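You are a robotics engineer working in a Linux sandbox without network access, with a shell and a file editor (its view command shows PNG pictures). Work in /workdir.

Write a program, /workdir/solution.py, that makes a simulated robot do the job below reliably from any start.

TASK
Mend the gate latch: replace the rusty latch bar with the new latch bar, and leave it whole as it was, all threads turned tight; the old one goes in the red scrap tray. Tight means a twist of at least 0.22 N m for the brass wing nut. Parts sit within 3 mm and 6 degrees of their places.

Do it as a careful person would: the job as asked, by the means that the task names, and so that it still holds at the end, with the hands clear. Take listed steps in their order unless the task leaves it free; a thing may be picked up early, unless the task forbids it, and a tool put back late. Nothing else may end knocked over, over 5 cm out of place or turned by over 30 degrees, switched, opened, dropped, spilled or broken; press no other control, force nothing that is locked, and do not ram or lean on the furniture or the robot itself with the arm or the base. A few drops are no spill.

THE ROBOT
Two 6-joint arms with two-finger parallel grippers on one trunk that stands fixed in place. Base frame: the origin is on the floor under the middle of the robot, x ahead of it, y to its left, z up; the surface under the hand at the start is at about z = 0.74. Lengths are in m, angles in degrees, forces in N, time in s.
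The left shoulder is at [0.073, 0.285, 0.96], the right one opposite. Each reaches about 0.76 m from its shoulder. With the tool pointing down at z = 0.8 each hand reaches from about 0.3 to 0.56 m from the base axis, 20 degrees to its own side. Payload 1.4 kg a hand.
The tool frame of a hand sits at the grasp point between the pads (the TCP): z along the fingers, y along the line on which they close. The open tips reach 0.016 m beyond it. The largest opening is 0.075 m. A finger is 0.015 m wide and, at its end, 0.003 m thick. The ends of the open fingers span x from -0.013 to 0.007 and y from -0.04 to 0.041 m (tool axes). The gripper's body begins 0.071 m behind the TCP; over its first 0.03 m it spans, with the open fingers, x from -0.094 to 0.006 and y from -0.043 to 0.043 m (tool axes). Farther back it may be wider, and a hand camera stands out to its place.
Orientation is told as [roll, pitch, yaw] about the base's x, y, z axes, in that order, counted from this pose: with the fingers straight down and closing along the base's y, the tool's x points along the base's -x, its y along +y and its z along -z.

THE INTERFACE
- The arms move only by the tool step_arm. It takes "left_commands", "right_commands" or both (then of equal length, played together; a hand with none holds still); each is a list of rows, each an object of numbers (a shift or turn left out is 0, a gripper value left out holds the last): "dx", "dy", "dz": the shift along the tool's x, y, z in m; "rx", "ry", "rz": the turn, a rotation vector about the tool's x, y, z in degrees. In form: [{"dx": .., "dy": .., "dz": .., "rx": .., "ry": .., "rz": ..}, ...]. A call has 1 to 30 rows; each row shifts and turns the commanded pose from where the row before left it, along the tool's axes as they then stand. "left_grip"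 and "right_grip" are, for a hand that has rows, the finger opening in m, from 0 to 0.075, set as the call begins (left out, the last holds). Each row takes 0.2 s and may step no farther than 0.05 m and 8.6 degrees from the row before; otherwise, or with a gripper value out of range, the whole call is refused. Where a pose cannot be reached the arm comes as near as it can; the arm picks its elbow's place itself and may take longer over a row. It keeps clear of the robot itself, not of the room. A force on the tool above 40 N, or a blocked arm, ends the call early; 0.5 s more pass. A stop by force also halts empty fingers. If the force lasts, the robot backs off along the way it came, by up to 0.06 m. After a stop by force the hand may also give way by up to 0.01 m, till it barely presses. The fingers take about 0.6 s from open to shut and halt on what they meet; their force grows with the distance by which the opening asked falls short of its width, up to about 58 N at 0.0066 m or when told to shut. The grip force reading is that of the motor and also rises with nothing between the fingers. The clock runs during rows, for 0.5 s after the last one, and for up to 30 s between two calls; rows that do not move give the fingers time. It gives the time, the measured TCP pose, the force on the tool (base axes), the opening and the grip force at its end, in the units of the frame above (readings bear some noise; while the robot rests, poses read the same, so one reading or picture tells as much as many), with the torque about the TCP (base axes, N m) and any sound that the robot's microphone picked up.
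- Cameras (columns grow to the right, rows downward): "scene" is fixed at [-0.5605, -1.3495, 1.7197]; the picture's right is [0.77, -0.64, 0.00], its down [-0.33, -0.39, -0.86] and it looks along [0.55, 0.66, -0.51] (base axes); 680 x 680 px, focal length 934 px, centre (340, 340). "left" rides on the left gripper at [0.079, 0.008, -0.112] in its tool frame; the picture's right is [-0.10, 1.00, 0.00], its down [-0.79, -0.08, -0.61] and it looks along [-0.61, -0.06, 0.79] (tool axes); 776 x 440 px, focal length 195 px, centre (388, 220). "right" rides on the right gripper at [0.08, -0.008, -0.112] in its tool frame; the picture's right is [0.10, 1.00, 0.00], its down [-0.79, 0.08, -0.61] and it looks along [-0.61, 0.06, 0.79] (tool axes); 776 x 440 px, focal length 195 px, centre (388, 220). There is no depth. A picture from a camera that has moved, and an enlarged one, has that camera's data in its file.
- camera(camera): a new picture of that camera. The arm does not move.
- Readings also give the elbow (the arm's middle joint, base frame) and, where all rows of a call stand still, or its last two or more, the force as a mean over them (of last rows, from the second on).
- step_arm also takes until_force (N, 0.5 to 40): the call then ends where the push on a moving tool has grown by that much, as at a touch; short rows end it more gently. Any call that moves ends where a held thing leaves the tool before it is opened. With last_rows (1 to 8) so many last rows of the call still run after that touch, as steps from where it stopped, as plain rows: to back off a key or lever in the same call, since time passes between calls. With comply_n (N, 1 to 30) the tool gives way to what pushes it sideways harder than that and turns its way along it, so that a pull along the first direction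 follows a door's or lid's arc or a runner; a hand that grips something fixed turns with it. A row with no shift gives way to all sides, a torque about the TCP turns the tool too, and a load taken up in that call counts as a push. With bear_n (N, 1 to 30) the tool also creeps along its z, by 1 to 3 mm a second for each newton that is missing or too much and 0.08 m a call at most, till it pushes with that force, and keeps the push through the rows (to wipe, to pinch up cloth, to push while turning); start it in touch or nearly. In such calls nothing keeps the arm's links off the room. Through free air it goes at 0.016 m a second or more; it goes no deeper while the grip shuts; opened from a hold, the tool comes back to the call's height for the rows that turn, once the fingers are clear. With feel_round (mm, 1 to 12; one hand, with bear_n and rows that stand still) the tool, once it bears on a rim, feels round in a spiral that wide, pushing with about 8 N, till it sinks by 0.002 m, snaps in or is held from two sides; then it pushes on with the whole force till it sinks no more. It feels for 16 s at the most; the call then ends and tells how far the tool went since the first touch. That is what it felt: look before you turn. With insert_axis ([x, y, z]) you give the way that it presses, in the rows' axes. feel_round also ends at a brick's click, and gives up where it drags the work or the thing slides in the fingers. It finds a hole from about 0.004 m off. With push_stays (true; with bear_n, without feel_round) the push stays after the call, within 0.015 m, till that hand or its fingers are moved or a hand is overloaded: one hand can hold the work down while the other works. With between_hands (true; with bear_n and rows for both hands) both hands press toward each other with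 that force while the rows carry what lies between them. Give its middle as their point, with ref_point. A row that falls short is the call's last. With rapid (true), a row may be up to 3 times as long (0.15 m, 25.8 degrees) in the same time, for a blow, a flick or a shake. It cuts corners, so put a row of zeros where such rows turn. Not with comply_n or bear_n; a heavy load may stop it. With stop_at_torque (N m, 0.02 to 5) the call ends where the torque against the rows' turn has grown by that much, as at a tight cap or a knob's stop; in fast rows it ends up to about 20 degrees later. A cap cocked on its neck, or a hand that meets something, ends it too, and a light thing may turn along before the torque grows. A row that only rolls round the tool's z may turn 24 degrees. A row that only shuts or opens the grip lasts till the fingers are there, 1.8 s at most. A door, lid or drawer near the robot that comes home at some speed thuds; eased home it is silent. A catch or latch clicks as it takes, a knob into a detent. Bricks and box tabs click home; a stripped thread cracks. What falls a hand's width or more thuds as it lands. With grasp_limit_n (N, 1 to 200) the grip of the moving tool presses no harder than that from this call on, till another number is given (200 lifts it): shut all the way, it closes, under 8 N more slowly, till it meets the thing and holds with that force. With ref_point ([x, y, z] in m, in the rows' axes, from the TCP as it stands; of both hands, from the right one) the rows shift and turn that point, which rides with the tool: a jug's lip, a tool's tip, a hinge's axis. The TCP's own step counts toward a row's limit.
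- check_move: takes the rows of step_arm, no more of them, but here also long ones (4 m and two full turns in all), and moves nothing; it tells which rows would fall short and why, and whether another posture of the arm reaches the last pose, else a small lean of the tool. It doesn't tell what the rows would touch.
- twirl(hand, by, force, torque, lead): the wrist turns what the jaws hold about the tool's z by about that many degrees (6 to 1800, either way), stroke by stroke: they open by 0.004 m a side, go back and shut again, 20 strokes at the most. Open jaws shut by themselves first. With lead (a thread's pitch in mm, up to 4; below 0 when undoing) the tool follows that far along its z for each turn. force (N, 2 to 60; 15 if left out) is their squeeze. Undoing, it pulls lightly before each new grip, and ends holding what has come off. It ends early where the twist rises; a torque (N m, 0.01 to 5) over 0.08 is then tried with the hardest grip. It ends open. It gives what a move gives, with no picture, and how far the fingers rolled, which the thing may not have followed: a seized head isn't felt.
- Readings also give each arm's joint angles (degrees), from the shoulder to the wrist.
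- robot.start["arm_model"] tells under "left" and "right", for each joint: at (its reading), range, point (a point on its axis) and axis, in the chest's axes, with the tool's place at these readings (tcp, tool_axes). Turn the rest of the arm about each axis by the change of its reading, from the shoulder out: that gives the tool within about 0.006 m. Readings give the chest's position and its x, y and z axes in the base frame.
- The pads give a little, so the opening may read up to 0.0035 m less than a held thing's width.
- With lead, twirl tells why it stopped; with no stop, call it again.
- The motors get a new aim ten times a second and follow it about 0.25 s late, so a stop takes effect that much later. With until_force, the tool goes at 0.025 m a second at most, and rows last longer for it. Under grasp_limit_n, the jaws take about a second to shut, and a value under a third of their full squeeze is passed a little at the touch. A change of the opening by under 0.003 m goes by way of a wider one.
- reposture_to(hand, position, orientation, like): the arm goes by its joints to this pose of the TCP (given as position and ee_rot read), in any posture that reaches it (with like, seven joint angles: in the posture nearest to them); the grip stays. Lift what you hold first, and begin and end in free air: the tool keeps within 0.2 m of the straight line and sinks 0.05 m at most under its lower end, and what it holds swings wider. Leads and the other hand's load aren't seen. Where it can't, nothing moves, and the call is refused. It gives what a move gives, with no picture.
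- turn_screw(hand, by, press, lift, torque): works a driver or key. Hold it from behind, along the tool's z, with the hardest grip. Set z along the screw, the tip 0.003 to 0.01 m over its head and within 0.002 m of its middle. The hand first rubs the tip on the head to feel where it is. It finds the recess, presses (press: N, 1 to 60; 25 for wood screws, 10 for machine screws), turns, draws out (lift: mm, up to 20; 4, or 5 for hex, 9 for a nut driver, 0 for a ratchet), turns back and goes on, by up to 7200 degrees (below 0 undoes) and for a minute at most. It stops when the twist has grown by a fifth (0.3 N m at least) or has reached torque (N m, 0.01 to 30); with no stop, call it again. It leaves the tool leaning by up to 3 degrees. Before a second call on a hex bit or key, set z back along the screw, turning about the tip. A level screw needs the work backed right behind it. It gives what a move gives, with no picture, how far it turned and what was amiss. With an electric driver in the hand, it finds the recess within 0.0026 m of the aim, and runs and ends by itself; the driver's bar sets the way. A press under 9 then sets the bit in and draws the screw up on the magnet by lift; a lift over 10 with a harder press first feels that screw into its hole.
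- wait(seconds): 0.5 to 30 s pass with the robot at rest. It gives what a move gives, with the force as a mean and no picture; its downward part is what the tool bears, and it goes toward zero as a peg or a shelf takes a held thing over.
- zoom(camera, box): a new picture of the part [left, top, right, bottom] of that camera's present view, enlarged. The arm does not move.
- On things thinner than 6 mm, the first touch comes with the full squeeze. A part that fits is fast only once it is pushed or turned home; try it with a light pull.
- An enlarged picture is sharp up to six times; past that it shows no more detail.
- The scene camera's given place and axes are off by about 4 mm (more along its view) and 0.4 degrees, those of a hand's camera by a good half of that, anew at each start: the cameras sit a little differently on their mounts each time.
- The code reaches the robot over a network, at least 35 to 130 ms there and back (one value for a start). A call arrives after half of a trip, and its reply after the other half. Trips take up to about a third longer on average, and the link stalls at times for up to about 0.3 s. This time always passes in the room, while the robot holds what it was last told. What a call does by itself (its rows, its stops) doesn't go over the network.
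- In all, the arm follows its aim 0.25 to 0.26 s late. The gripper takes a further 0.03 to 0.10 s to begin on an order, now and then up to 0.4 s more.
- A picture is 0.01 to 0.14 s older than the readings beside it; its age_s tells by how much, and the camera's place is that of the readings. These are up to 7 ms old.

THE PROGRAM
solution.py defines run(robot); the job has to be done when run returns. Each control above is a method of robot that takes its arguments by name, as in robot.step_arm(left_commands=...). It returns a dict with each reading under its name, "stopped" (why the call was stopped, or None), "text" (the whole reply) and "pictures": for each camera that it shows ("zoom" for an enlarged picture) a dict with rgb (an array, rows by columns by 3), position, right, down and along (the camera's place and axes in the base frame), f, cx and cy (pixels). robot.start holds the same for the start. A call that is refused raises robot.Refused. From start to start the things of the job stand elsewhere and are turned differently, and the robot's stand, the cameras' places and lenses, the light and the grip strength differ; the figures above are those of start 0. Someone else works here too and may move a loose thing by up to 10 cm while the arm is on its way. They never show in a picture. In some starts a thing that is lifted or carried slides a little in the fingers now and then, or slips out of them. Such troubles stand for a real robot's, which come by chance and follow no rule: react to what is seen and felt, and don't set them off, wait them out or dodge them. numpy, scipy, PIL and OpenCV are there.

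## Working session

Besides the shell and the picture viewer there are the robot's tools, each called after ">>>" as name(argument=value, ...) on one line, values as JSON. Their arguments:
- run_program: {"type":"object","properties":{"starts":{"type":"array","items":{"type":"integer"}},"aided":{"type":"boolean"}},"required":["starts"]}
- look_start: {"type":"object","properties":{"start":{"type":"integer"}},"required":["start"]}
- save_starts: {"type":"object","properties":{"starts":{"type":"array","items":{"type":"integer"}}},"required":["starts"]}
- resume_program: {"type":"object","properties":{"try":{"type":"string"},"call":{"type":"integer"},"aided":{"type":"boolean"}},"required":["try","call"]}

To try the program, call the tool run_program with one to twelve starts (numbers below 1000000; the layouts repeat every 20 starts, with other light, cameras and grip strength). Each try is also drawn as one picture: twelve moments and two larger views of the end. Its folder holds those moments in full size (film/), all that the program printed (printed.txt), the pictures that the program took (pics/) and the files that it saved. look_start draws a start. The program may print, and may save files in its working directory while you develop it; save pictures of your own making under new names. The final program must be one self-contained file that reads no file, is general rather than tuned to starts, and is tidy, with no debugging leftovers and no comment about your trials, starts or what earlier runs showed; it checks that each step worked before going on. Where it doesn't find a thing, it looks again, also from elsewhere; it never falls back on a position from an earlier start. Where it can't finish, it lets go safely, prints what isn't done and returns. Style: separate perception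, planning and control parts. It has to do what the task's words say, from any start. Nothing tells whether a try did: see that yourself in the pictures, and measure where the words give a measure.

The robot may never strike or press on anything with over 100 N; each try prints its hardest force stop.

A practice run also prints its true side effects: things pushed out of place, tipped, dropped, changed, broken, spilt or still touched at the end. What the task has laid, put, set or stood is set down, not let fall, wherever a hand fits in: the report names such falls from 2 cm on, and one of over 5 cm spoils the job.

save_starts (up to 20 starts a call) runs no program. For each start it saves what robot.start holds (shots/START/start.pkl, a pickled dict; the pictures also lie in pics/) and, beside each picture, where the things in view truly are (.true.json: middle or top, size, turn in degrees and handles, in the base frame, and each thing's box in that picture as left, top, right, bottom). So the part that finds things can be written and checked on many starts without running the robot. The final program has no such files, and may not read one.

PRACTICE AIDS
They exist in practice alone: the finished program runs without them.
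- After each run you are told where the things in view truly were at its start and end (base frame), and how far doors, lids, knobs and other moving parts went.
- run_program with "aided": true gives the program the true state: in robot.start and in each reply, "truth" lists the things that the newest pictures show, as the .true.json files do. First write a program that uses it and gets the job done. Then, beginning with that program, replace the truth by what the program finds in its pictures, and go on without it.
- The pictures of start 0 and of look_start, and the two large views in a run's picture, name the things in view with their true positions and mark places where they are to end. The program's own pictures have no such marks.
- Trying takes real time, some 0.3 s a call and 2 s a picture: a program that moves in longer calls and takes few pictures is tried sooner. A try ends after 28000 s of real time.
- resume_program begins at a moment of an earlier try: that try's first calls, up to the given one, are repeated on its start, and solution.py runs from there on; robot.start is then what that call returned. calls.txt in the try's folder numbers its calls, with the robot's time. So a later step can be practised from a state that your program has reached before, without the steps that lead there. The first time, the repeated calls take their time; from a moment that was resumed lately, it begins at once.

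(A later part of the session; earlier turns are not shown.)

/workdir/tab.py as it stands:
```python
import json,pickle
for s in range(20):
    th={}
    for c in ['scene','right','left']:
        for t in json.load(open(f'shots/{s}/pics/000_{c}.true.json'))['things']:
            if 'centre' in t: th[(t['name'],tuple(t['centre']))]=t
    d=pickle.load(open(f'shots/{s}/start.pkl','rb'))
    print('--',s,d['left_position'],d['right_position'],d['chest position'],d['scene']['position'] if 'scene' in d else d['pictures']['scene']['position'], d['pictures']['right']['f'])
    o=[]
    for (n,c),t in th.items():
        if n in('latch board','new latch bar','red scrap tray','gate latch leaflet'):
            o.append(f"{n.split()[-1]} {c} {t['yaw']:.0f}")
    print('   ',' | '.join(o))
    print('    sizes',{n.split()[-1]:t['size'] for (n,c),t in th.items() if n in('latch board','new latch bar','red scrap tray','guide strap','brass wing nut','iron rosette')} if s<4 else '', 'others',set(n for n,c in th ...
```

>>> run_program(starts=[2,16,13], aided=true)

```text
start 2: the program ran to its end; ended at 1 s after 7 calls; force stops 0; side effects: none; picture: runs/002_start2/film.png
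truly, at the start (base frame, m): latch board middle [0.337, -0.157, 0.772], turned -87.0 degrees; new latch bar middle [0.318, -0.444, 0.758], turned -6.0 degrees; iron rosette middle [0.331, -0.032, 0.789], turned -87.0 degrees; guide strap middle [0.34, -0.212, 0.79], turned 3.0 degrees; brass wing nut middle [0.331, -0.032, 0.803], turned -87.0 degrees; brass wing nut middle [0.306, -0.213, 0.805], turned -87.0 degrees; brass wing nut middle [0.374, -0.21, 0.805], turned -87.0 degrees; rusty latch bar middle [0.337, -0.147, 0.795], turned -87.0 degrees; red scrap tray top [0.34, 0.115, 0.744], turned -90.0 degrees; red scrap tray middle [0.34, 0.115, 0.755], turned -90.0 degrees; gate latch leaflet middle [0.498, -0.186, 0.888], turned -93.0 degrees; beeswax candle middle [0.235, 0.364, 0.783], turned -90.0 degrees; beeswax candle middle [0.235, 0.412, 0.783], turned -90.0 degrees; beeswax candle middle [0.235, 0.46, 0.783], turned -90.0 degrees
truly, at the end (base frame, m): latch board middle [0.337, -0.157, 0.772], turned -87.0 degrees; new latch bar middle [0.318, -0.444, 0.758], turned -6.0 degrees; iron rosette middle [0.331, -0.032, 0.789], turned -87.0 degrees; guide strap middle [0.34, -0.212, 0.79], turned 3.0 degrees; brass wing nut middle [0.331, -0.032, 0.803], turned -87.0 degrees; brass wing nut middle [0.306, -0.213, 0.805], turned -87.0 degrees; brass wing nut middle [0.374, -0.21, 0.805], turned -87.0 degrees; rusty latch bar middle [0.337, -0.147, 0.795], turned -87.0 degrees; red scrap tray top [0.34, 0.115, 0.744], turned -90.0 degrees; red scrap tray middle [0.34, 0.115, 0.755], turned -90.0 degrees; gate latch leaflet middle [0.498, -0.186, 0.888], turned -93.0 degrees; beeswax candle middle [0.235, 0.364, 0.783], turned -90.0 degrees; beeswax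 candle middle [0.235, 0.412, 0.783], turned -90.0 degrees; beeswax candle middle [0.235, 0.46, 0.783], turned -90.0 degrees
d [207, 235, 495, 523] 2.36 times; it has an f, cx and cy of its own {'position': array([-0.0738, -0.8434,  1.2339]), 'right': array([ 0.8673, -0.4977,  0.    ]), 'down': array([-0.2255, -0.393 , -0.8915]), 'along': array([ 0.4437,  0.7732, -0.4531]), 'f': 1739.1, 'cx': 314.0, 'cy': 247.9, 'age_s': 0.039, 'rgb': (680, 680, 3)} ['stopped', 'text', '2.36 times; it has an f, cx and cy of its own', 'truth', 'pictures']
new latch bar [341, 381, 636, 676] 2.31 times; it has an f, cx and cy of its own {'position': array([-0.0738, -0.8434,  1.2339]), 'right': array([ 0.8673, -0.4977,  0.    ]), 'down': array([-0.2255, -0.393 , -0.8915]), 'along': array([ 0.4437,  0.7732, -0.4531]), 'f': 1697.9, 'cx': -2.3, 'cy': -94.5, 'age_s': 0.036, 'rgb': (680, 680, 3)} ['stopped', 'text', '2.31 times; it has an f, cx and cy of its own', 'truth', 'pictures']
iron rosette [264, 293, 337, 366] 9.31 times; it has an f, cx and cy of its own {'position': array([-0.0738, -0.8434,  1.2339]), 'right': array([ 0.8673, -0.4977,  0.    ]), 'down': array([-0.2255, -0.393 , -0.8915]), 'along': array([ 0.4437,  0.7732, -0.4531]), 'f': 6861.3, 'cx': 707.9, 'cy': 437.8, 'age_s': 0.032, 'rgb': (680, 680, 3)} ['stopped', 'text', '9.31 times; it has an f, cx and cy of its own', 'truth', 'pictures']
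guide strap [318, 326, 436, 444] 5.76 times; it has an f, cx and cy of its own {'position': array([-0.0738, -0.8434,  1.2339]), 'right': array([ 0.8673, -0.4977,  0.    ]), 'down': array([-0.2255, -0.393 , -0.8915]), 'along': array([ 0.4437,  0.7732, -0.4531]), 'f': 4244.7, 'cx': 126.8, 'cy': 80.7, 'age_s': 0.052, 'rgb': (680, 680, 3)} ['stopped', 'text', '5.76 times; it has an f, cx and cy of its own', 'truth', 'pictures']
gate latch leaflet [282, 84, 667, 469] 1.77 times; it has an f, cx and cy of its own {'position': array([-0.0738, -0.8434,  1.2339]), 'right': array([ 0.8673, -0.4977,  0.    ]), 'down': array([-0.2255, -0.393 , -0.8915]), 'along': array([ 0.4437,  0.7732, -0.4531]), 'f': 1301.0, 'cx': 102.4, 'cy': 452.2, 'age_s': 0.039, 'rgb': (680, 680, 3)} ['stopped', 'text', '1.77 times; it has an f, cx and cy of its own', 'truth', 'pictures']
2.20 times; it has an f, cx and cy of its own {'position': array([ 0.2163, -0.2685,  1.0775]), 'right': array([-0.0975,  0.9952,  0.0093]), 'down': array([0.784 , 0.071 , 0.6168]), 'along': array([ 0.6131,  0.0674, -0.7871]), 'f': 428.2, 'cx': 388.0, 'cy': 220.0, 'age_s': 0.036, 'rgb': (440, 776, 3)}
taken ['stopped', 'text', 'taken', 'truth', 'pictures']

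start 16: the program ran to its end; ended at 1 s after 7 calls; force stops 0; side effects: none; picture: runs/002_start16/film.png
truly, at the start (base frame, m): latch board middle [0.253, -0.139, 0.772], turned -74.0 degrees; new latch bar middle [0.316, -0.45, 0.758], turned -7.0 degrees; iron rosette middle [0.22, -0.019, 0.789], turned -74.0 degrees; guide strap middle [0.268, -0.192, 0.79], turned 16.0 degrees; brass wing nut middle [0.22, -0.019, 0.803], turned -74.0 degrees; brass wing nut middle [0.235, -0.201, 0.805], turned -74.0 degrees; brass wing nut middle [0.301, -0.183, 0.805], turned -74.0 degrees; rusty latch bar middle [0.251, -0.129, 0.795], turned -74.0 degrees; red scrap tray top [0.29, 0.115, 0.744], turned -90.0 degrees; red scrap tray middle [0.29, 0.115, 0.755], turned -90.0 degrees; gate latch leaflet middle [0.475, -0.182, 0.888], turned -92.0 degrees; beeswax candle middle [0.185, 0.364, 0.783], turned -90.0 degrees; beeswax candle middle [0.185, 0.412, 0.783], turned -90.0 degrees
truly, at the end (base frame, m): latch board middle [0.253, -0.139, 0.772], turned -74.0 degrees; new latch bar middle [0.316, -0.45, 0.758], turned -7.0 degrees; iron rosette middle [0.22, -0.019, 0.789], turned -74.0 degrees; guide strap middle [0.268, -0.192, 0.79], turned 16.0 degrees; brass wing nut middle [0.22, -0.019, 0.803], turned -74.0 degrees; brass wing nut middle [0.235, -0.201, 0.805], turned -74.0 degrees; brass wing nut middle [0.301, -0.183, 0.805], turned -74.0 degrees; rusty latch bar middle [0.251, -0.129, 0.795], turned -74.0 degrees; red scrap tray top [0.29, 0.115, 0.744], turned -90.0 degrees; red scrap tray middle [0.29, 0.115, 0.755], turned -90.0 degrees; gate latch leaflet middle [0.475, -0.182, 0.888], turned -92.0 degrees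; beeswax candle middle [0.185, 0.364, 0.783], turned -90.0 degrees; beeswax candle middle [0.185, 0.412, 0.783], turned -90.0 degrees
[236, 219, 562, 545] 2.09 times; it has an f, cx and cy of its own {'position': array([-0.0366, -0.0941,  1.7636]), 'right': array([ 0.0711, -0.9975,  0.    ]), 'down': array([-0.9449, -0.0674, -0.3203]), 'along': array([ 0.3195,  0.0228, -0.9473]), 'f': 1948.5, 'cx': 216.9, 'cy': 252.4, 'age_s': 0.042, 'rgb': (680, 680, 3)} ['stopped', 'text', '2.09 times; it has an f, cx and cy of its own', 'truth', 'pictures']
new latch bar [552, 227, 680, 475] 2.74 times; it has an f, cx and cy of its own {'position': array([-0.0366, -0.0941,  1.7636]), 'right': array([ 0.0711, -0.9975,  0.    ]), 'down': array([-0.9449, -0.0674, -0.3203]), 'along': array([ 0.3195,  0.0228, -0.9473]), 'f': 2561.4, 'cx': -252.3, 'cy': 309.8, 'age_s': 0.036, 'rgb': (680, 680, 3)} ['stopped', 'text', '2.74 times; it has an f, cx and cy of its own', 'truth', 'pictures']
iron rosette [241, 353, 333, 446] 7.31 times; it has an f, cx and cy of its own {'position': array([-0.0366, -0.0941,  1.7636]), 'right': array([ 0.0711, -0.9975,  0.    ]), 'down': array([-0.9449, -0.0674, -0.3203]), 'along': array([ 0.3195,  0.0228, -0.9473]), 'f': 6830.3, 'cx': 727.5, 'cy': -95.1, 'age_s': 0.016, 'rgb': (680, 680, 3)} ['stopped', 'text', '7.31 times; it has an f, cx and cy of its own', 'truth', 'pictures']
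guide strap [385, 303, 513, 432] 5.27 times; it has an f, cx and cy of its own {'position': array([-0.0366, -0.0941,  1.7636]), 'right': array([ 0.0711, -0.9975,  0.    ]), 'down': array([-0.9449, -0.0674, -0.3203]), 'along': array([ 0.3195,  0.0228, -0.9473]), 'f': 4924.2, 'cx': -234.6, 'cy': 195.0, 'age_s': 0.02, 'rgb': (680, 680, 3)} ['stopped', 'text', '5.27 times; it has an f, cx and cy of its own', 'truth', 'pictures']
gate latch leaflet [230, 0, 680, 380] 1.51 times; it has an f, cx and cy of its own {'position': array([-0.0366, -0.0941,  1.7636]), 'right': array([ 0.0711, -0.9975,  0.    ]), 'down': array([-0.9449, -0.0674, -0.3203]), 'along': array([ 0.3195,  0.0228, -0.9473]), 'f': 1411.6, 'cx': 166.2, 'cy': 513.8, 'age_s': 0.047, 'rgb': (680, 680, 3)} ['stopped', 'text', '1.51 times; it has an f, cx and cy of its own', 'truth', 'pictures']
2.20 times; it has an f, cx and cy of its own {'position': array([ 0.207 , -0.2797,  1.1183]), 'right': array([-0.0965,  0.9953,  0.0076]), 'down': array([0.7831, 0.0712, 0.6178]), 'along': array([ 0.6144,  0.0656, -0.7862]), 'f': 428.2, 'cx': 388.0, 'cy': 220.0, 'age_s': 0.049, 'rgb': (440, 776, 3)}
taken ['stopped', 'text', 'taken', 'truth', 'pictures']

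start 13: the program ran to its end; ended at 1 s after 7 calls; force stops 0; side effects: none; picture: runs/002_start13/film.png
truly, at the start (base frame, m): latch board middle [0.43, -0.139, 0.772], turned -92.0 degrees; new latch bar middle [0.404, -0.409, 0.758], turned 0.0 degrees; iron rosette middle [0.435, -0.014, 0.789], turned -92.0 degrees; guide strap middle [0.428, -0.194, 0.79], turned -2.0 degrees; brass wing nut middle [0.435, -0.014, 0.803], turned -92.0 degrees; brass wing nut middle [0.394, -0.193, 0.805], turned -92.0 degrees; brass wing nut middle [0.462, -0.195, 0.805], turned -92.0 degrees; rusty latch bar middle [0.431, -0.129, 0.795], turned -92.0 degrees; red scrap tray top [0.44, 0.165, 0.744], turned -90.0 degrees; red scrap tray middle [0.44, 0.165, 0.755], turned -90.0 degrees; gate latch leaflet middle [0.619, -0.127, 0.888], turned -94.0 degrees; beeswax candle middle [0.335, 0.414, 0.783], turned -90.0 degrees; beeswax candle middle [0.335, 0.462, 0.783], turned -90.0 degrees; brass spacer middle [0.205, 0.45, 0.757], turned -90.0 degrees; brass candle cup middle [0.06, 0.415, 0.757], turned -90.0 degrees; brass candle cup middle [0.128, 0.45, 0.757], turned -90.0 degrees
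truly, at the end (base frame, m): latch board middle [0.43, -0.139, 0.772], turned -92.0 degrees; new latch bar middle [0.404, -0.409, 0.758], turned 0.0 degrees; iron rosette middle [0.435, -0.014, 0.789], turned -92.0 degrees; guide strap middle [0.428, -0.194, 0.79], turned -2.0 degrees; brass wing nut middle [0.435, -0.014, 0.803], turned -92.0 degrees; brass wing nut middle [0.394, -0.193, 0.805], turned -92.0 degrees; brass wing nut middle [0.462, -0.195, 0.805], turned -92.0 degrees; rusty latch bar middle [0.431, -0.129, 0.795], turned -92.0 degrees; red scrap tray top [0.44, 0.165, 0.744], turned -90.0 degrees; red scrap tray middle [0.44, 0.165, 0.755], turned -90.0 degrees; gate latch leaflet middle [0.619, -0.127, 0.888], turned -94.0 degrees; beeswax candle middle [0.335, 0.414, 0.783], turned -90.0 degrees; beeswax candle middle [0.335, 0.462, 0.783], turned -90.0 degrees; brass spacer middle [0.205, 0.45, 0.757], turned -90.0 degrees; brass candle cup middle [0.06, 0.415, 0.757], turned -90.0 degrees; brass candle cup middle [0.128, 0.45, 0.757], turned -90.0 degrees
65, 242, 531, 508] 2.56 times; it has an f, cx and cy of its own {'position': array([-0.101 ,  0.9476,  1.1605]), 'right': array([-0.8677, -0.497 ,  0.    ]), 'down': array([-0.1342,  0.2342, -0.9629]), 'along': array([ 0.4786, -0.8355, -0.2699]), 'f': 2388.0, 'cx': 191.7, 'cy': 250.5, 'age_s': 0.089, 'rgb': (680, 680, 3)} ['stopped', 'text', '2.56 times; it has an f, cx and cy of its own', 'truth', 'pictures']
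new latch bar [400, 253, 576, 429] 3.86 times; it has an f, cx and cy of its own {'position': array([-0.101 ,  0.9476,  1.1605]), 'right': array([-0.8677, -0.497 ,  0.    ]), 'down': array([-0.1342,  0.2342, -0.9629]), 'along': array([ 0.4786, -0.8355, -0.2699]), 'f': 3609.2, 'cx': -231.8, 'cy': 336.1, 'age_s': 0.092, 'rgb': (680, 680, 3)} ['stopped', 'text', '3.86 times; it has an f, cx and cy of its own', 'truth', 'pictures']
iron rosette [310, 348, 390, 429] 8.40 times; it has an f, cx and cy of its own {'position': array([-0.101 ,  0.9476,  1.1605]), 'right': array([-0.8677, -0.497 ,  0.    ]), 'down': array([-0.1342,  0.2342, -0.9629]), 'along': array([ 0.4786, -0.8355, -0.2699]), 'f': 7842.2, 'cx': 256.0, 'cy': -67.2, 'age_s': 0.072, 'rgb': (680, 680, 3)} ['stopped', 'text', '8.40 times; it has an f, cx and cy of its own', 'truth', 'pictures']
guide strap [367, 303, 467, 403] 6.80 times; it has an f, cx and cy of its own {'position': array([-0.101 ,  0.9476,  1.1605]), 'right': array([-0.8677, -0.497 ,  0.    ]), 'down': array([-0.1342,  0.2342, -0.9629]), 'along': array([ 0.4786, -0.8355, -0.2699]), 'f': 6352.2, 'cx': -183.6, 'cy': 251.6, 'age_s': 0.095, 'rgb': (680, 680, 3)} ['stopped', 'text', '6.80 times; it has an f, cx and cy of its own', 'truth', 'pictures']
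gate latch leaflet [105, 108, 445, 449] 1.99 times; it has an f, cx and cy of its own {'position': array([-0.101 ,  0.9476,  1.1605]), 'right': array([-0.8677, -0.497 ,  0.    ]), 'down': array([-0.1342,  0.2342, -0.9629]), 'along': array([ 0.4786, -0.8355, -0.2699]), 'f': 1862.8, 'cx': 469.6, 'cy': 462.6, 'age_s': 0.075, 'rgb': (680, 680, 3)} ['stopped', 'text', '1.99 times; it has an f, cx and cy of its own', 'truth', 'pictures']
2.20 times; it has an f, cx and cy of its own {'position': array([ 0.2577, -0.2128,  1.0783]), 'right': array([-0.0995,  0.995 ,  0.0038]), 'down': array([0.7896, 0.0766, 0.6089]), 'along': array([ 0.6056,  0.0636, -0.7933]), 'f': 428.2, 'cx': 388.0, 'cy': 220.0, 'age_s': 0.09, 'rgb': (440, 776, 3)}
taken ['stopped', 'text', 'taken', 'truth', 'pictures']
```

```bash
cd /workdir; ls runs/002_start2 runs/002_start2/pics; head -c 700 runs/002_start2/printed.txt; cat runs/002_start2/calls.txt
cat > mont.py <<'E'
import sys
from PIL import Image, ImageDraw
def mont(files,out,cols=3,w=600):
    ims=[Image.open(f).convert('RGB') if isinstance(f,str) else Image.fromarray(f) for f in files]
    ims=[i.resize((w,int(i.height*w/i.width)),Image.LANCZOS) for i in ims]
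    h=max(i.height for i in ims); rows=(len(ims)+cols-1)//cols
    W=Image.new('RGB',(cols*w,rows*h))
    for k,i in enumerate(ims):
        if isinstance(files[k],str): ImageDraw.Draw(i).text((3,3),files[k].replace('runs/','').replace('pics/','')[-34:],fill=(0,255,255))
        W.paste(i,((k%cols)*w,(k//cols)*h))
    W.save(out)
if __name__=='__main__':
    mont(sys.argv[3:],'/workdir/pics/m.png',int(sys.argv[1]),int(sys.argv[2]))
E
ls runs/002_start2/pics/*zoom*png
```

```text
runs/002_start2:
calls.txt
film
film.png
pics
printed.txt
solution.py

runs/002_start2/pics:
000_left.json
000_left.png
000_right.json
000_right.png
000_scene.json
000_scene.png
001_zoom.json
001_zoom.png
002_zoom.json
002_zoom.png
003_zoom.json
003_zoom.png
004_zoom.json
004_zoom.png
005_zoom.json
005_zoom.png
006_zoom.json
006_zoom.png
007_right.json
007_right.png
['stopped', 'text', 'clock', 'left_position', 'left_ee_rot', 'left_wrist_force', 'left_ft_torque', 'left_opening', 'left_gripper_force', 'left_joint angles', 'left_elbow', 'right_position', 'right_ee_rot', 'right_wrist_force', 'right_ft_torque', 'right_opening', 'right_gripper_force', 'right_joint angles', 'right_elbow', 'chest position', 'chest axes', 'truth', 'pictures', 'arm_model'] ['Refused', 'start']
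[{'name': 'latch board', 'centre': [0.337, -0.157, 0.772], 'size': [0.33, 0.13, 0.064], 'yaw': -87.0, 'tilt': 0, 'foot_top_z': [0.74, 0.803]}, {'name': 'new latch bar', 'centre': [0.318, -0.444, 0.758], 'size': [0.26, 0.03, 0.037], 'yaw': -6.0, 'tilt': 0, 'foot_top_z': [0.74, 0.777]}, {'na1 0.1 s zoom
2 0.2 s zoom
3 0.4 s zoom
4 0.5 s zoom
5 0.6 s zoom
6 0.8 s zoom
7 0.9 s camera
runs/002_start2/pics/001_zoom.png
runs/002_start2/pics/002_zoom.png
runs/002_start2/pics/003_zoom.png
runs/002_start2/pics/004_zoom.png
runs/002_start2/pics/005_zoom.png
runs/002_start2/pics/006_zoom.png
```

```bash
cd /workdir; python3 mont.py 3 600 runs/002_start2/pics/00{2,3,4}_zoom.png runs/002_start13/pics/00{3,5}_zoom.png runs/002_start16/pics/001_zoom.png
```

```text
(no output)
```

View /workdir/pics/m.png

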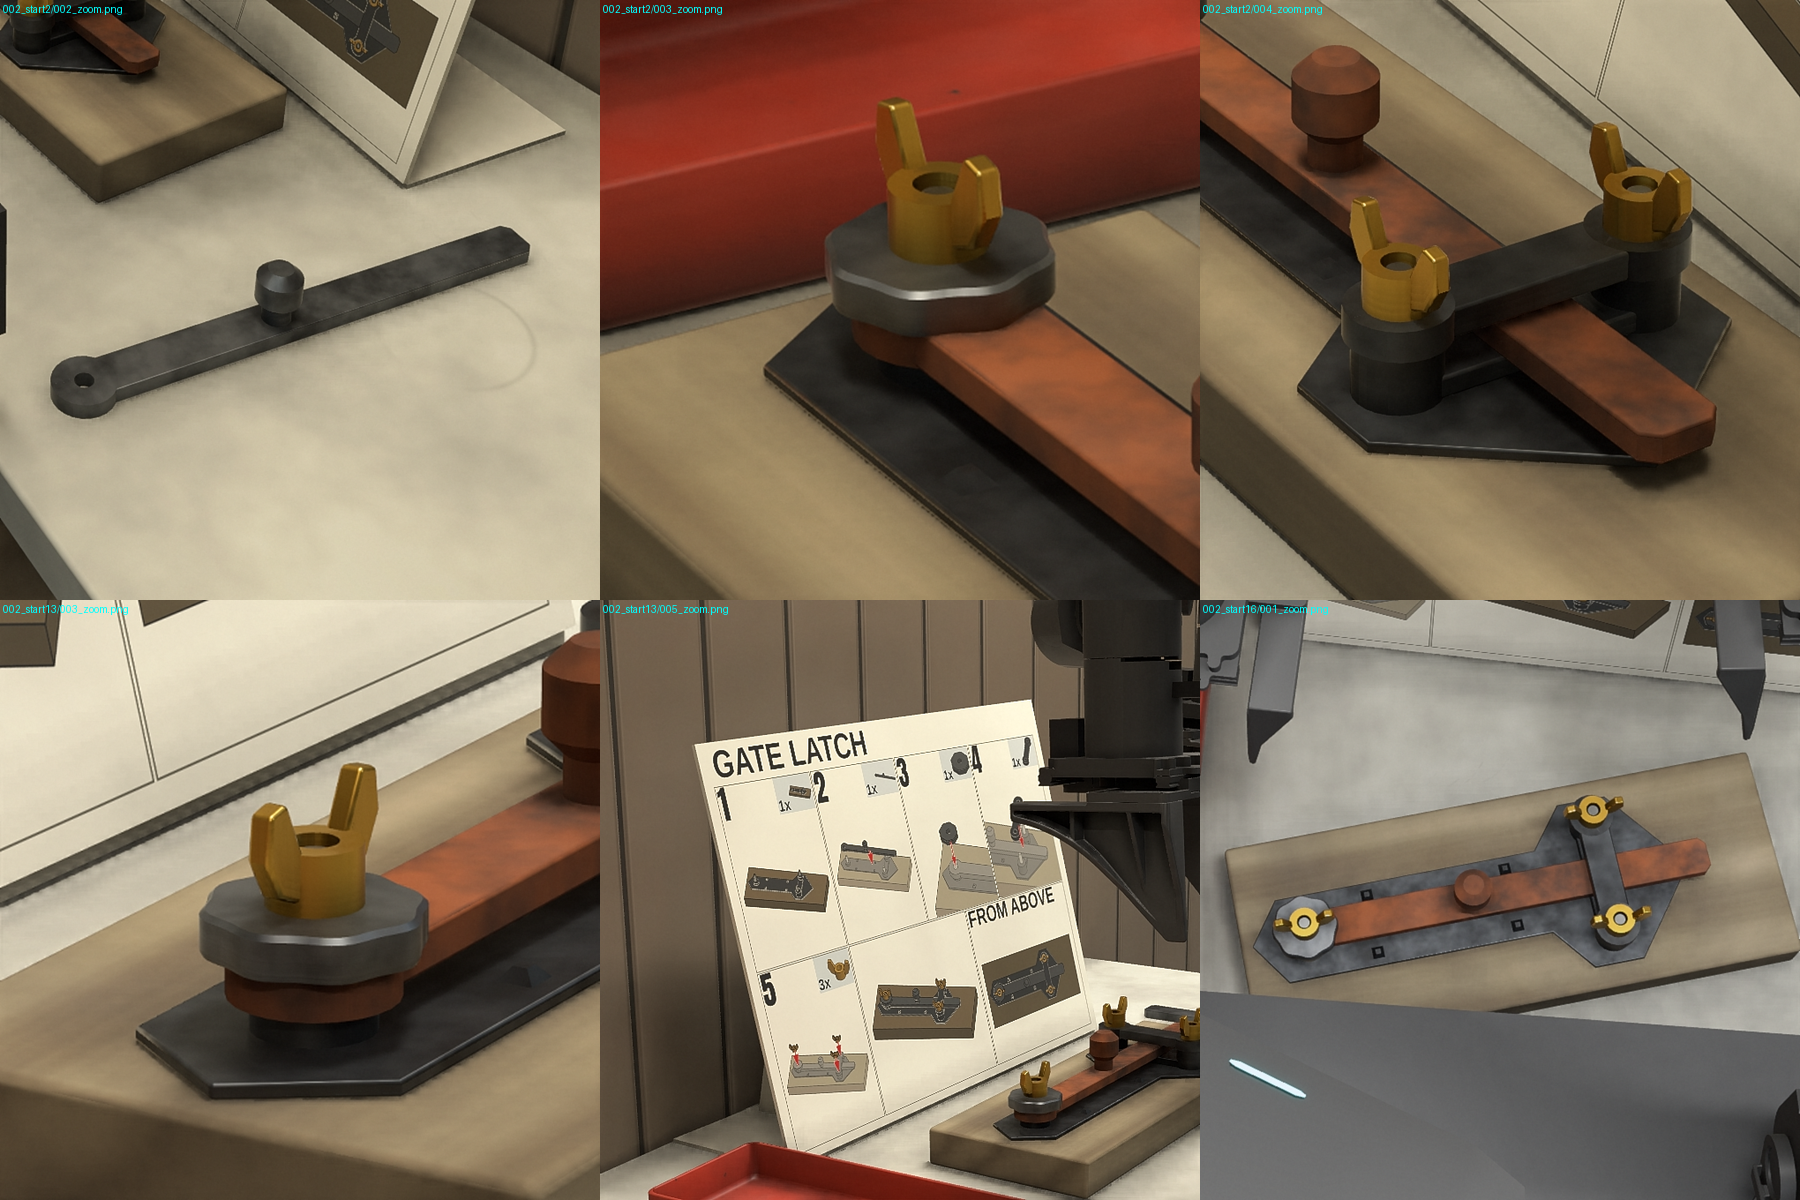

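```bash
cd /workdir
cat > solution.py <<'E'
import numpy as np, pickle, time
from scipy.spatial.transform import Rotation as Ro
R0=np.diag([-1.,1,-1])
def Rm(rpy): return Ro.from_euler('xyz',rpy,degrees=True).as_matrix()@R0
def run(robot):
    s=robot.start; H='right'
    T={t['name']:t for t in s['truth']}
    st={'p':np.array(s[H+'_position']),'R':Rm(s[H+'_ee_rot'])}
    log=[]
    def go(p,rpy,step=0.02,tag='',**kw):
        p=np.array(p,float);R=Rm(rpy)
        rv=Ro.from_matrix(st['R'].T@R).as_rotvec()
        n=int(max(1,np.ceil(np.linalg.norm(p-st['p'])/step),np.ceil(np.degrees(np.linalg.norm(rv))/8)))
        rows=[];Rc=st['R']
        for i in range(n):
            d=Rc.T@(p-st['p'])/n; r=np.degrees(rv)/n
            rows.append(dict(zip(['dx','dy','dz','rx','ry','rz'],map(float,[*d,*r])))); Rc=Rc@Ro.from_rotvec(rv/n).as_matrix()
        t=time.time()
        o=robot.step_arm(**{H+'_commands':rows},**kw)
        st['p'],st['R']=p,R
        print(tag,n,'err',np.round((np.array(o[H+'_position'])-p)*1000,1),np.round(np.array(o[H+'_ee_rot'])-rpy,1),o[H+'_wrist_force'],o[H+'_ft_torque'],o['clock'],o['stopped'],list(o['pictures']),round(time.time()-t,2))
        st['o']=o
        return o
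    def pic(zoom=None):
        t=time.time()
        o=robot.camera(camera=H) if zoom is None else robot.zoom(camera=H,box=zoom)
        log.append((list(o['pictures'].values())[0],{k:v for k,v in st['o'].items() if k!='pictures'},zoom))
    b=np.array(T['latch board']['centre']);yaw=np.radians(T['latch board']['yaw'])
    ex=np.array([np.cos(yaw),np.sin(yaw),0]);ey=np.array([-ex[1],ex[0],0])
    B=lambda x,y,z:np.array([*(b+x*ex+y*ey)[:2],z])
    o=go(st['p'],s[H+'_ee_rot']); print(o['text'])
    go(st['p'],s[H+'_ee_rot'])
    p=B(.055,-.034,.86); go(p,[0,0,0]); go(p,[0,0,0]); pic(); pic([288,130,488,244])
    for ax in range(3):
        for sg in (1,1,1,1,1,-1,-1,-1,-1,-1):
            p=p+sg*np.eye(3)[ax]*0.001; go(p,[0,0,0],tag=f'ax{ax} {sg}')
    for x,y,z,yw in [(.055,-.034,.86,45),(.055,-.034,.86,90),(.055,-.034,.86,45),(.055,-.034,.86,0),(.055,-.034,.86,-45),(.055,-.034,.86,-80),(.055,-.034,.86,0),(.055,.02,.86,0),(-.03,0,.86,0),(-.03,0,.86,90),(-.1,0,.86,30),(-.1,0,.86,-30),(-.03,0,.95,0)]:
        if x<0 and 'moved' not in st:
            robot.step_arm(left_commands=[{'dy':0.03}]*7); st['moved']=1
        go(B(x,y,z),[0,0,yw]); pic(); pic([238,110,538,280])
    nb=np.array(T['new latch bar']['centre'])
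    for d,yw in [((0,0,.1),0),((0,0,.06),-80),((-.06,0,.06),-80),((-.06,0,.06),0),((0.06,0,.06),0)]:
        go(nb+d,[0,0,yw]); pic(); pic([238,110,538,280])
    p=nb+[0,-.08,.08]
    for g in (0.075,0.05,0.036,0.017,0.0):
        go(p,[0,0,0],right_grip=g); o=go(p,[0,0,0]); print(o['right_opening'],o['right_gripper_force']); pic(); pic([288,150,488,264])
    pickle.dump(log,open('log.pkl','wb'))
    print(robot.check_move(right_commands=[{'dx':-0.4}])['text'])
    print(robot.check_move(right_commands=[{'dx':-0.04}]).keys())
E
```

```text
(no output)
```

>>> run_program(starts=[2], aided=true)

```text
start 2: the program ran to its end; ended at 85 s after 113 calls; force stops 0; side effects: none; picture: runs/003_start2/film.png
truly, at the start (base frame, m): latch board middle [0.337, -0.157, 0.772], turned -87.0 degrees; new latch bar middle [0.318, -0.444, 0.758], turned -6.0 degrees; iron rosette middle [0.331, -0.032, 0.789], turned -87.0 degrees; guide strap middle [0.34, -0.212, 0.79], turned 3.0 degrees; brass wing nut middle [0.331, -0.032, 0.803], turned -87.0 degrees; brass wing nut middle [0.306, -0.213, 0.805], turned -87.0 degrees; brass wing nut middle [0.374, -0.21, 0.805], turned -87.0 degrees; rusty latch bar middle [0.337, -0.147, 0.795], turned -87.0 degrees; red scrap tray top [0.34, 0.115, 0.744], turned -90.0 degrees; red scrap tray middle [0.34, 0.115, 0.755], turned -90.0 degrees; gate latch leaflet middle [0.498, -0.186, 0.888], turned -93.0 degrees; beeswax candle middle [0.235, 0.364, 0.783], turned -90.0 degrees; beeswax candle middle [0.235, 0.412, 0.783], turned -90.0 degrees; beeswax candle middle [0.235, 0.46, 0.783], turned -90.0 degrees
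truly, at the end (base frame, m): latch board middle [0.337, -0.157, 0.772], turned -87.0 degrees; new latch bar middle [0.318, -0.444, 0.758], turned -6.0 degrees; iron rosette middle [0.331, -0.032, 0.789], turned -87.0 degrees; guide strap middle [0.34, -0.212, 0.79], turned 3.0 degrees; brass wing nut middle [0.331, -0.032, 0.803], turned -87.0 degrees; brass wing nut middle [0.306, -0.213, 0.805], turned -87.0 degrees; brass wing nut middle [0.374, -0.21, 0.805], turned -87.0 degrees; rusty latch bar middle [0.337, -0.147, 0.795], turned -87.0 degrees; red scrap tray top [0.34, 0.115, 0.744], turned -90.0 degrees; beeswax candle middle [0.235, 0.364, 0.783], turned -90.0 degrees; beeswax candle middle [0.235, 0.412, 0.783], turned -90.0 degrees; beeswax candle middle [0.235, 0.46, 0.783], turned -90.0 degrees; red scrap tray middle [0.34, 0.115, 0.755], turned -90.0 degrees; beeswax candle middle [0.235, 0.508, 0.783], turned -90.0 degrees; beeswax candle middle [0.235, 0.556, 0.783], turned -90.0 degrees; gate latch leaflet middle [0.504, -0.186, 0.888], turned -92.0 degrees
 5 err [ 0.2  0.8 -0.4] [-0.1 -0.1  0.4] [2.1, -0.1, -0.1] [0.02, 0.0, 0.02] 40.9 None [] 1.31
 11 err [-0.1 -0.9  0.2] [ 0.  -0.2 -0.7] [2.1, 0.7, 0.5] [0.01, -0.01, -0.09] 44.0 None [] 2.47
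 3 err [0.3 0.4 0.2] [ 0.1 -0.7 -0.3] [-4.2, 0.2, -1.1] [0.01, -0.01, -0.02] 45.4 None [] 1.05
 5 err [ 0.3 -1.   2.4] [ 0.3 -0.5  0. ] [-1.2, -1.2, 0.2] [-0.02, -0.03, 0.06] 49.2 None [] 1.75
 12 err [ 0.2 -0.6 -1.9] [ 0.4  0.5 -0.9] [2.9, 1.5, 0.5] [-0.01, 0.03, -0.03] 52.5 None [] 2.54
 8 err [ 0.4 -1.1  2.1] [ 0.1 -0.4  0.1] [0.5, -0.4, -0.5] [-0.03, 0.06, 0.03] 54.9 None [] 2.41
 8 err [-1.8  1.3 -2.5] [-0.8  0.4  0.5] [2.1, 2.2, 0.0] [-0.01, 0.0, 0.01] 57.4 None [] 1.87
 6 err [-1.1 -0.6 -5. ] [-0.3  0.6 -0.1] [0.1, 0.4, -2.0] [-0.02, -0.06, -0.03] 59.4 None [] 1.63
 17 err [-2.5  2.   1.6] [-0.3  0.3 -0.1] [-2.2, 0.6, 0.3] [-0.05, 0.04, -0.04] 63.6 None [] 3.05
 11 err [0.5 1.7 1.3] [-0.1  0.   0.7] [1.0, -1.1, 0.8] [0.0, 0.05, 0.04] 66.7 None [] 2.39
 3 err [1.3 2.2 0.1] [-0.4  0.3  0. ] [0.7, 0.9, 0.1] [0.0, 0.0, 0.0] 68.1 None [] 0.8
 11 err [-0.7  0.  -0.5] [ 0.1  0.5 -0.7] [-0.7, -0.5, -0.9] [-0.03, -0.03, -0.01] 71.2 None [] 2.4
 6 err [-1.9  0.3  2. ] [-0.1 -0.2 -0.2] [0.0, 0.8, -0.8] [-0.01, -0.01, -0.01] 73.3 None [] 1.26
 6 err [ 1.2  0.2 -2.8] [-0.1  0.2 -0.3] [3.4, -1.7, -0.5] [-0.01, -0.02, -0.05] 75.3 None [] 1.23
 1 err [ 1.1  0.4 -2.9] [-0.1  0.3 -0.3] [2.2, -1.8, -0.6] [-0.03, 0.02, -0.01] 76.2 None [] 0.56
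0.0751 0.0
 1 err [-0.4  1.6 -2.5] [ 0.2  0.6 -0.3] [0.7, -0.3, -0.5] [0.0, -0.03, 0.0] 77.4 None [] 0.84
 1 err [-0.4  1.6 -2.5] [ 0.2  0.6 -0.3] [1.0, 0.3, -1.1] [-0.03, -0.01, -0.01] 78.2 None [] 0.71
0.05 0.1
 1 err [-0.3  1.5 -2.5] [ 0.2  0.6 -0.3] [1.2, -0.7, 0.2] [-0.01, 0.01, 0.0] 79.4 None [] 1.37
 1 err [-0.3  1.4 -2.5] [ 0.2  0.6 -0.3] [0.9, -0.4, -0.7] [-0.02, -0.02, 0.0] 80.2 None [] 0.71
0.036 0.1
 1 err [-0.3  1.3 -2.4] [ 0.1  0.6 -0.3] [2.9, -1.3, -1.0] [0.0, 0.03, -0.03] 81.5 None [] 0.85
 1 err [-0.3  1.3 -2.4] [ 0.1  0.6 -0.3] [2.2, -1.2, -0.3] [0.0, 0.0, -0.06] 82.3 None [] 0.76
0.017 0.1
 1 err [-0.3  1.2 -2.4] [0.1 0.6 0. ] [1.3, -1.4, -0.8] [0.01, 0.01, 0.04] 83.5 None [] 0.84
 1 err [-0.4  1.2 -2.4] [0.1 0.6 0. ] [2.4, -1.4, -0.5] [0.0, 0.02, 0.01] 84.3 None [] 1.19
0.0 44.0
right hand would fall short: row 1 (row 1: joint 4 at its end (1 is at the shoulder); short by 0.229 m and 0.0 degrees; no clear posture reaches the last pose from here)
dict_keys(['stopped', 'text', 'every row is in reach', 'truth', 'pictures'])
```

```bash
cd /workdir; ls runs; cat runs/003_start2/printed.txt | cut -c1-170 | head -80; ls runs/003_start2
```

```text
002_start13
002_start16
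002_start2
003_start2
 1 err [ 0.1 -0.1  0.1] [ 0.   0.  -0.1] [-0.5, -0.4, 0.9] [0.02, 0.06, 0.04] 0.8 None [] 0.75
clock: 0.8
left_position: [0.2662, 0.067, 0.9658]
left_ee_rot: [0.0, -0.6, -0.1]
left_wrist_force: [-0.8, 0.3, 0.3]
left_mean force: [0.12, 0.25, 0.07]
left_ft_torque: [0.0, -0.01, 0.03]
left_opening: 0.0751
left_gripper_force: 0.1
left_joint angles: [43.1, 14.9, 0.0, 90.8, 73.9, 90.4, 43.0]
left_elbow: [0.1241, 0.2401, 1.2151]
right_position: [0.2971, -0.2598, 0.9652]
right_ee_rot: [0.5, -0.2, 0.0]
right_wrist_force: [-0.5, -0.4, 0.9]
right_mean force: [-0.2, -0.09, -0.12]
right_ft_torque: [0.02, 0.06, 0.04]
right_opening: 0.0751
right_gripper_force: 0.0
right_joint angles: [7.9, 2.4, 0.0, 105.5, 71.8, 89.6, 7.9]
right_elbow: [0.0909, -0.2959, 1.2241]
right joints allow a turn about the tool's z of: [110.0, -130.0]
chest position: [-0.0001, -0.0, 0.9601]
chest axes: [[1.0, 0.0, 0.0], [0.0, 1.0, 0.0], [0.0, 0.0, 1.0]]
 1 err [ 0.1 -0.1  0.1] [ 0.   0.  -0.1] [-0.5, -0.6, -0.6] [0.0, 0.01, 0.02] 1.6 None [] 0.72
 6 err [ 1.8 -0.8  3.6] [ 0.5 -0.3  0.2] [-0.3, -1.6, 2.2] [0.0, 0.08, 0.05] 3.4 None [] 1.59
 1 err [ 1.7 -0.8  3.7] [ 0.5 -0.3  0.2] [-0.3, -0.5, 1.9] [-0.05, 0.01, 0.0] 4.2 None [] 0.73
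ax0 1 1 err [ 1.  -0.8  2.9] [ 0.5 -0.2  0.2] [0.5, -0.3, 1.0] [-0.03, 0.05, 0.07] 5.3 None [] 0.7
ax0 1 1 err [-0.6 -0.8  2. ] [0.4 0.1 0.2] [-0.5, -0.3, 1.2] [-0.01, 0.02, 0.02] 6.1 None [] 1.12
ax0 1 1 err [-2.  -0.8  1. ] [0.3 0.3 0.2] [-0.9, 0.2, 0.1] [0.0, 0.0, 0.01] 6.9 None [] 0.61
ax0 1 1 err [-2.3 -1.   0.8] [0.3 0.3 0.2] [-1.2, -1.2, -0.3] [0.04, 0.01, 0.02] 7.7 None [] 0.7
ax0 1 1 err [-1.2 -0.2  1. ] [0.3 0.2 0.2] [-2.4, -1.8, 0.1] [0.02, 0.0, 0.03] 8.5 None [] 0.71
ax0 -1 1 err [ 0.2 -0.2  1.1] [0.4 0.1 0.1] [0.4, 0.1, 0.7] [-0.01, 0.0, 0.0] 9.3 None [] 0.62
ax0 -1 1 err [0.8 0.  1. ] [0.4 0.2 0.2] [1.7, -0.1, 0.0] [-0.04, 0.04, 0.01] 10.2 None [] 0.71
ax0 -1 1 err [1.8 0.  0.9] [0.3 0.2 0.2] [0.1, -0.7, 0.0] [0.03, 0.0, -0.01] 11.0 None [] 0.7
ax0 -1 1 err [ 1.  -0.4  0.1] [0.3 0.5 0.2] [2.9, 0.6, -0.1] [0.05, -0.02, 0.03] 11.8 None [] 1.28
ax0 -1 1 err [ 1.   0.2 -0.1] [0.2 0.5 0.2] [2.7, 1.3, 0.2] [-0.01, 0.02, 0.01] 12.6 None [] 0.56
ax1 1 1 err [ 0.1 -0.7 -0.5] [0.2 0.7 0.2] [1.8, -0.6, -0.7] [0.01, 0.0, 0.02] 13.4 None [] 0.71
ax1 1 1 err [-0.3 -0.8 -0.3] [0.2 0.6 0.2] [2.0, 0.9, 0.2] [0.03, -0.01, 0.04] 14.2 None [] 0.7
ax1 1 1 err [-0.5 -1.  -0.4] [0.2 0.7 0.2] [-0.7, 0.1, -0.9] [0.0, 0.0, 0.0] 15.0 None [] 0.73
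ax1 1 1 err [-0.8 -0.2 -0.3] [0.2 0.6 0.3] [1.7, -0.3, -0.8] [-0.01, 0.04, 0.01] 15.8 None [] 0.7
ax1 1 1 err [-1.2 -0.4 -0.4] [0.2 0.7 0.3] [0.2, -0.6, -0.2] [0.01, -0.02, 0.04] 16.6 None [] 0.7
ax1 -1 1 err [-1.   0.2 -0.4] [0.2 0.6 0.2] [1.4, 0.2, 0.0] [0.02, 0.0, 0.01] 17.4 None [] 1.16
ax1 -1 1 err [-1.   1.2 -0.4] [0.2 0.6 0.2] [0.9, -0.6, -0.4] [0.02, 0.01, 0.01] 18.2 None [] 0.61
ax1 -1 1 err [-0.8  1.5 -0.3] [0.2 0.6 0.1] [1.0, 0.8, 0.3] [0.02, 0.05, 0.0] 19.1 None [] 0.59
ax1 -1 1 err [-0.7  2.2 -0.3] [0.2 0.6 0.1] [0.1, 1.7, 0.1] [0.03, 0.0, 0.0] 19.9 None [] 0.5
ax1 -1 1 err [-0.7  3.1 -0.3] [0.2 0.6 0.1] [1.3, -0.4, -0.5] [0.01, -0.01, -0.01] 20.8 None [] 0.58
ax2 1 1 err [-0.6  1.6 -1.2] [0.2 0.7 0. ] [2.1, 1.3, -1.3] [0.02, -0.02, -0.02] 21.6 None [] 0.69
ax2 1 1 err [-0.7  1.6 -2.1] [0.2 0.7 0. ] [0.5, 0.2, -0.2] [0.0, -0.02, -0.03] 22.4 None [] 0.52
ax2 1 1 err [-1.1  1.3 -2.4] [0.2 0.8 0. ] [0.4, 1.3, -0.9] [0.02, -0.03, -0.02] 23.2 None [] 1.17
ax2 1 1 err [-1.   1.3 -3.5] [0.2 0.7 0. ] [0.6, -0.4, 0.1] [0.03, -0.02, -0.04] 24.0 None [] 0.61
ax2 1 1 err [-1.7  1.5 -3.8] [0.1 0.8 0. ] [-0.1, 0.3, -1.7] [0.07, -0.03, 0.0] 24.8 None [] 0.58
ax2 -1 1 err [-1.3  1.3 -2.6] [0.2 0.7 0. ] [0.4, -0.1, -0.2] [0.04, 0.02, -0.05] 25.6 None [] 0.56
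ax2 -1 1 err [-0.8  1.4 -1.7] [0.2 0.6 0. ] [-0.9, 0.1, -0.4] [0.06, 0.03, -0.02] 26.4 None [] 0.59
ax2 -1 1 err [-0.8  1.4 -0.7] [0.2 0.6 0. ] [1.5, 1.1, 0.3] [0.0, 0.02, -0.02] 27.2 None [] 0.48
ax2 -1 1 err [-0.3  1.6  0.1] [0.2 0.5 0. ] [0.0, 0.0, 0.5] [0.03, 0.07, -0.01] 28.1 None [] 0.51
ax2 -1 1 err [-0.2  1.4  1. ] [0.2 0.5 0. ] [0.5, 0.5, -0.4] [0.04, 0.03, -0.02] 28.9 None [] 1.22
 6 err [ 0.4  0.2 -1.2] [ 0.2  0.2 -0.8] [1.9, 0.2, 1.4] [-0.01, 0.05, 0.03] 30.7 None [] 1.53
 6 err [ 0.2 -0.7 -1. ] [ 0.2  0.  -0.8] [2.3, 1.6, 0.5] [-0.03, 0.0, -0.02] 32.7 None [] 1.24
 6 err [-0.7  0.  -0.1] [-0.1  0.   0.5] [2.1, 0.2, -0.3] [0.02, 0.06, 0.03] 34.9 None [] 1.81
 6 err [0.2 1.  0.3] [ 0.  -0.2  0.3] [1.7, -0.1, 0.0] [-0.04, 0.05, 0.03] 36.9 None [] 1.54
 6 err [-0.6  1.  -1.2] [-0.3  0.1  0.5] [-1.6, -0.3, -0.8] [0.0, -0.09, 0.05] 39.1 None [] 1.65
 5 err [ 0.2  0.8 -0.4] [-0.1 -0.1  0.4] [2.1, -0.1, -0.1] [0.02, 0.0, 0.02] 40.9 None [] 1.31
 11 err [-0.1 -0.9  0.2] [ 0.  -0.2 -0.7] [2.1, 0.7, 0.5] [0.01, -0.01, -0.09] 44.0 None [] 2.47
 3 err [0.3 0.4 0.2] [ 0.1 -0.7 -0.3] [-4.2, 0.2, -1.1] [0.01, -0.01, -0.02] 45.4 None [] 1.05
 5 err [ 0.3 -1.   2.4] [ 0.3 -0.5  0. ] [-1.2, -1.2, 0.2] [-0.02, -0.03, 0.06] 49.2 None [] 1.75
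 12 err [ 0.2 -0.6 -1.9] [ 0.4  0.5 -0.9] [2.9, 1.5, 0.5] [-0.01, 0.03, -0.03] 52.5 None [] 2.54
 8 err [ 0.4 -1.1  2.1] [ 0.1 -0.4  0.1] [0.5, -0.4, -0.5] [-0.03, 0.06, 0.03] 54.9 None [] 2.41
 8 err [-1.8  1.3 -2.5] [-0.8  0.4  0.5] [2.1, 2.2, 0.0] [-0.01, 0.0, 0.01] 57.4 None [] 1.87
 6 err [-1.1 -0.6 -5. ] [-0.3  0.6 -0.1] [0.1, 0.4, -2.0] [-0.02, -0.06, -0.03] 59.4 None [] 1.63
 17 err [-2.5  2.   1.6] [-0.3  0.3 -0.1] [-2.2, 0.6, 0.3] [-0.05, 0.04, -0.04] 63.6 None [] 3.05
 11 err [0.5 1.7 1.3] [-0.1  0.   0.7] [1.0, -1.1, 0.8] [0.0, 0.05, 0.04] 66.7 None [] 2.39
 3 err [1.3 2.2 0.1] [-0.4  0.3  0. ] [0.7, 0.9, 0.1] [0.0, 0.0, 0.0] 68.1 None [] 0.8
 11 err [-0.7  0.  -0.5] [ 0.1  0.5 -0.7] [-0.7, -0.5, -0.9] [-0.03, -0.03, -0.01] 71.2 None [] 2.4
 6 err [-1.9  0.3  2. ] [-0.1 -0.2 -0.2] [0.0, 0.8, -0.8] [-0.01, -0.01, -0.01] 73.3 None [] 1.26
 6 err [ 1.2  0.2 -2.8] [-0.1  0.2 -0.3] [3.4, -1.7, -0.5] [-0.01, -0.02, -0.05] 75.3 None [] 1.23
 1 err [ 1.1  0.4 -2.9] [-0.1  0.3 -0.3] [2.2, -1.8, -0.6] [-0.03, 0.02, -0.01] 76.2 None [] 0.56
0.0751 0.0
 1 err [-0.4  1.6 -2.5] [ 0.2  0.6 -0.3] [0.7, -0.3, -0.5] [0.0, -0.03, 0.0] 77.4 None [] 0.84
 1 err [-0.4  1.6 -2.5] [ 0.2  0.6 -0.3] [1.0, 0.3, -1.1] [-0.03, -0.01, -0.01] 78.2 None [] 0.71
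0.05 0.1
calls.txt
film
film.png
log.pkl
pics
printed.txt
solution.py
```

```bash
cd /workdir; python3 -c "
import pickle
from mont import mont
L=pickle.load(open('runs/003_start2/log.pkl','rb')); print(len(L))
mont([L[i][0]['rgb'] for i in (0,1,4,18,20,22,32,43)],'pics/m.png',2,776)"
```

```text
48
```

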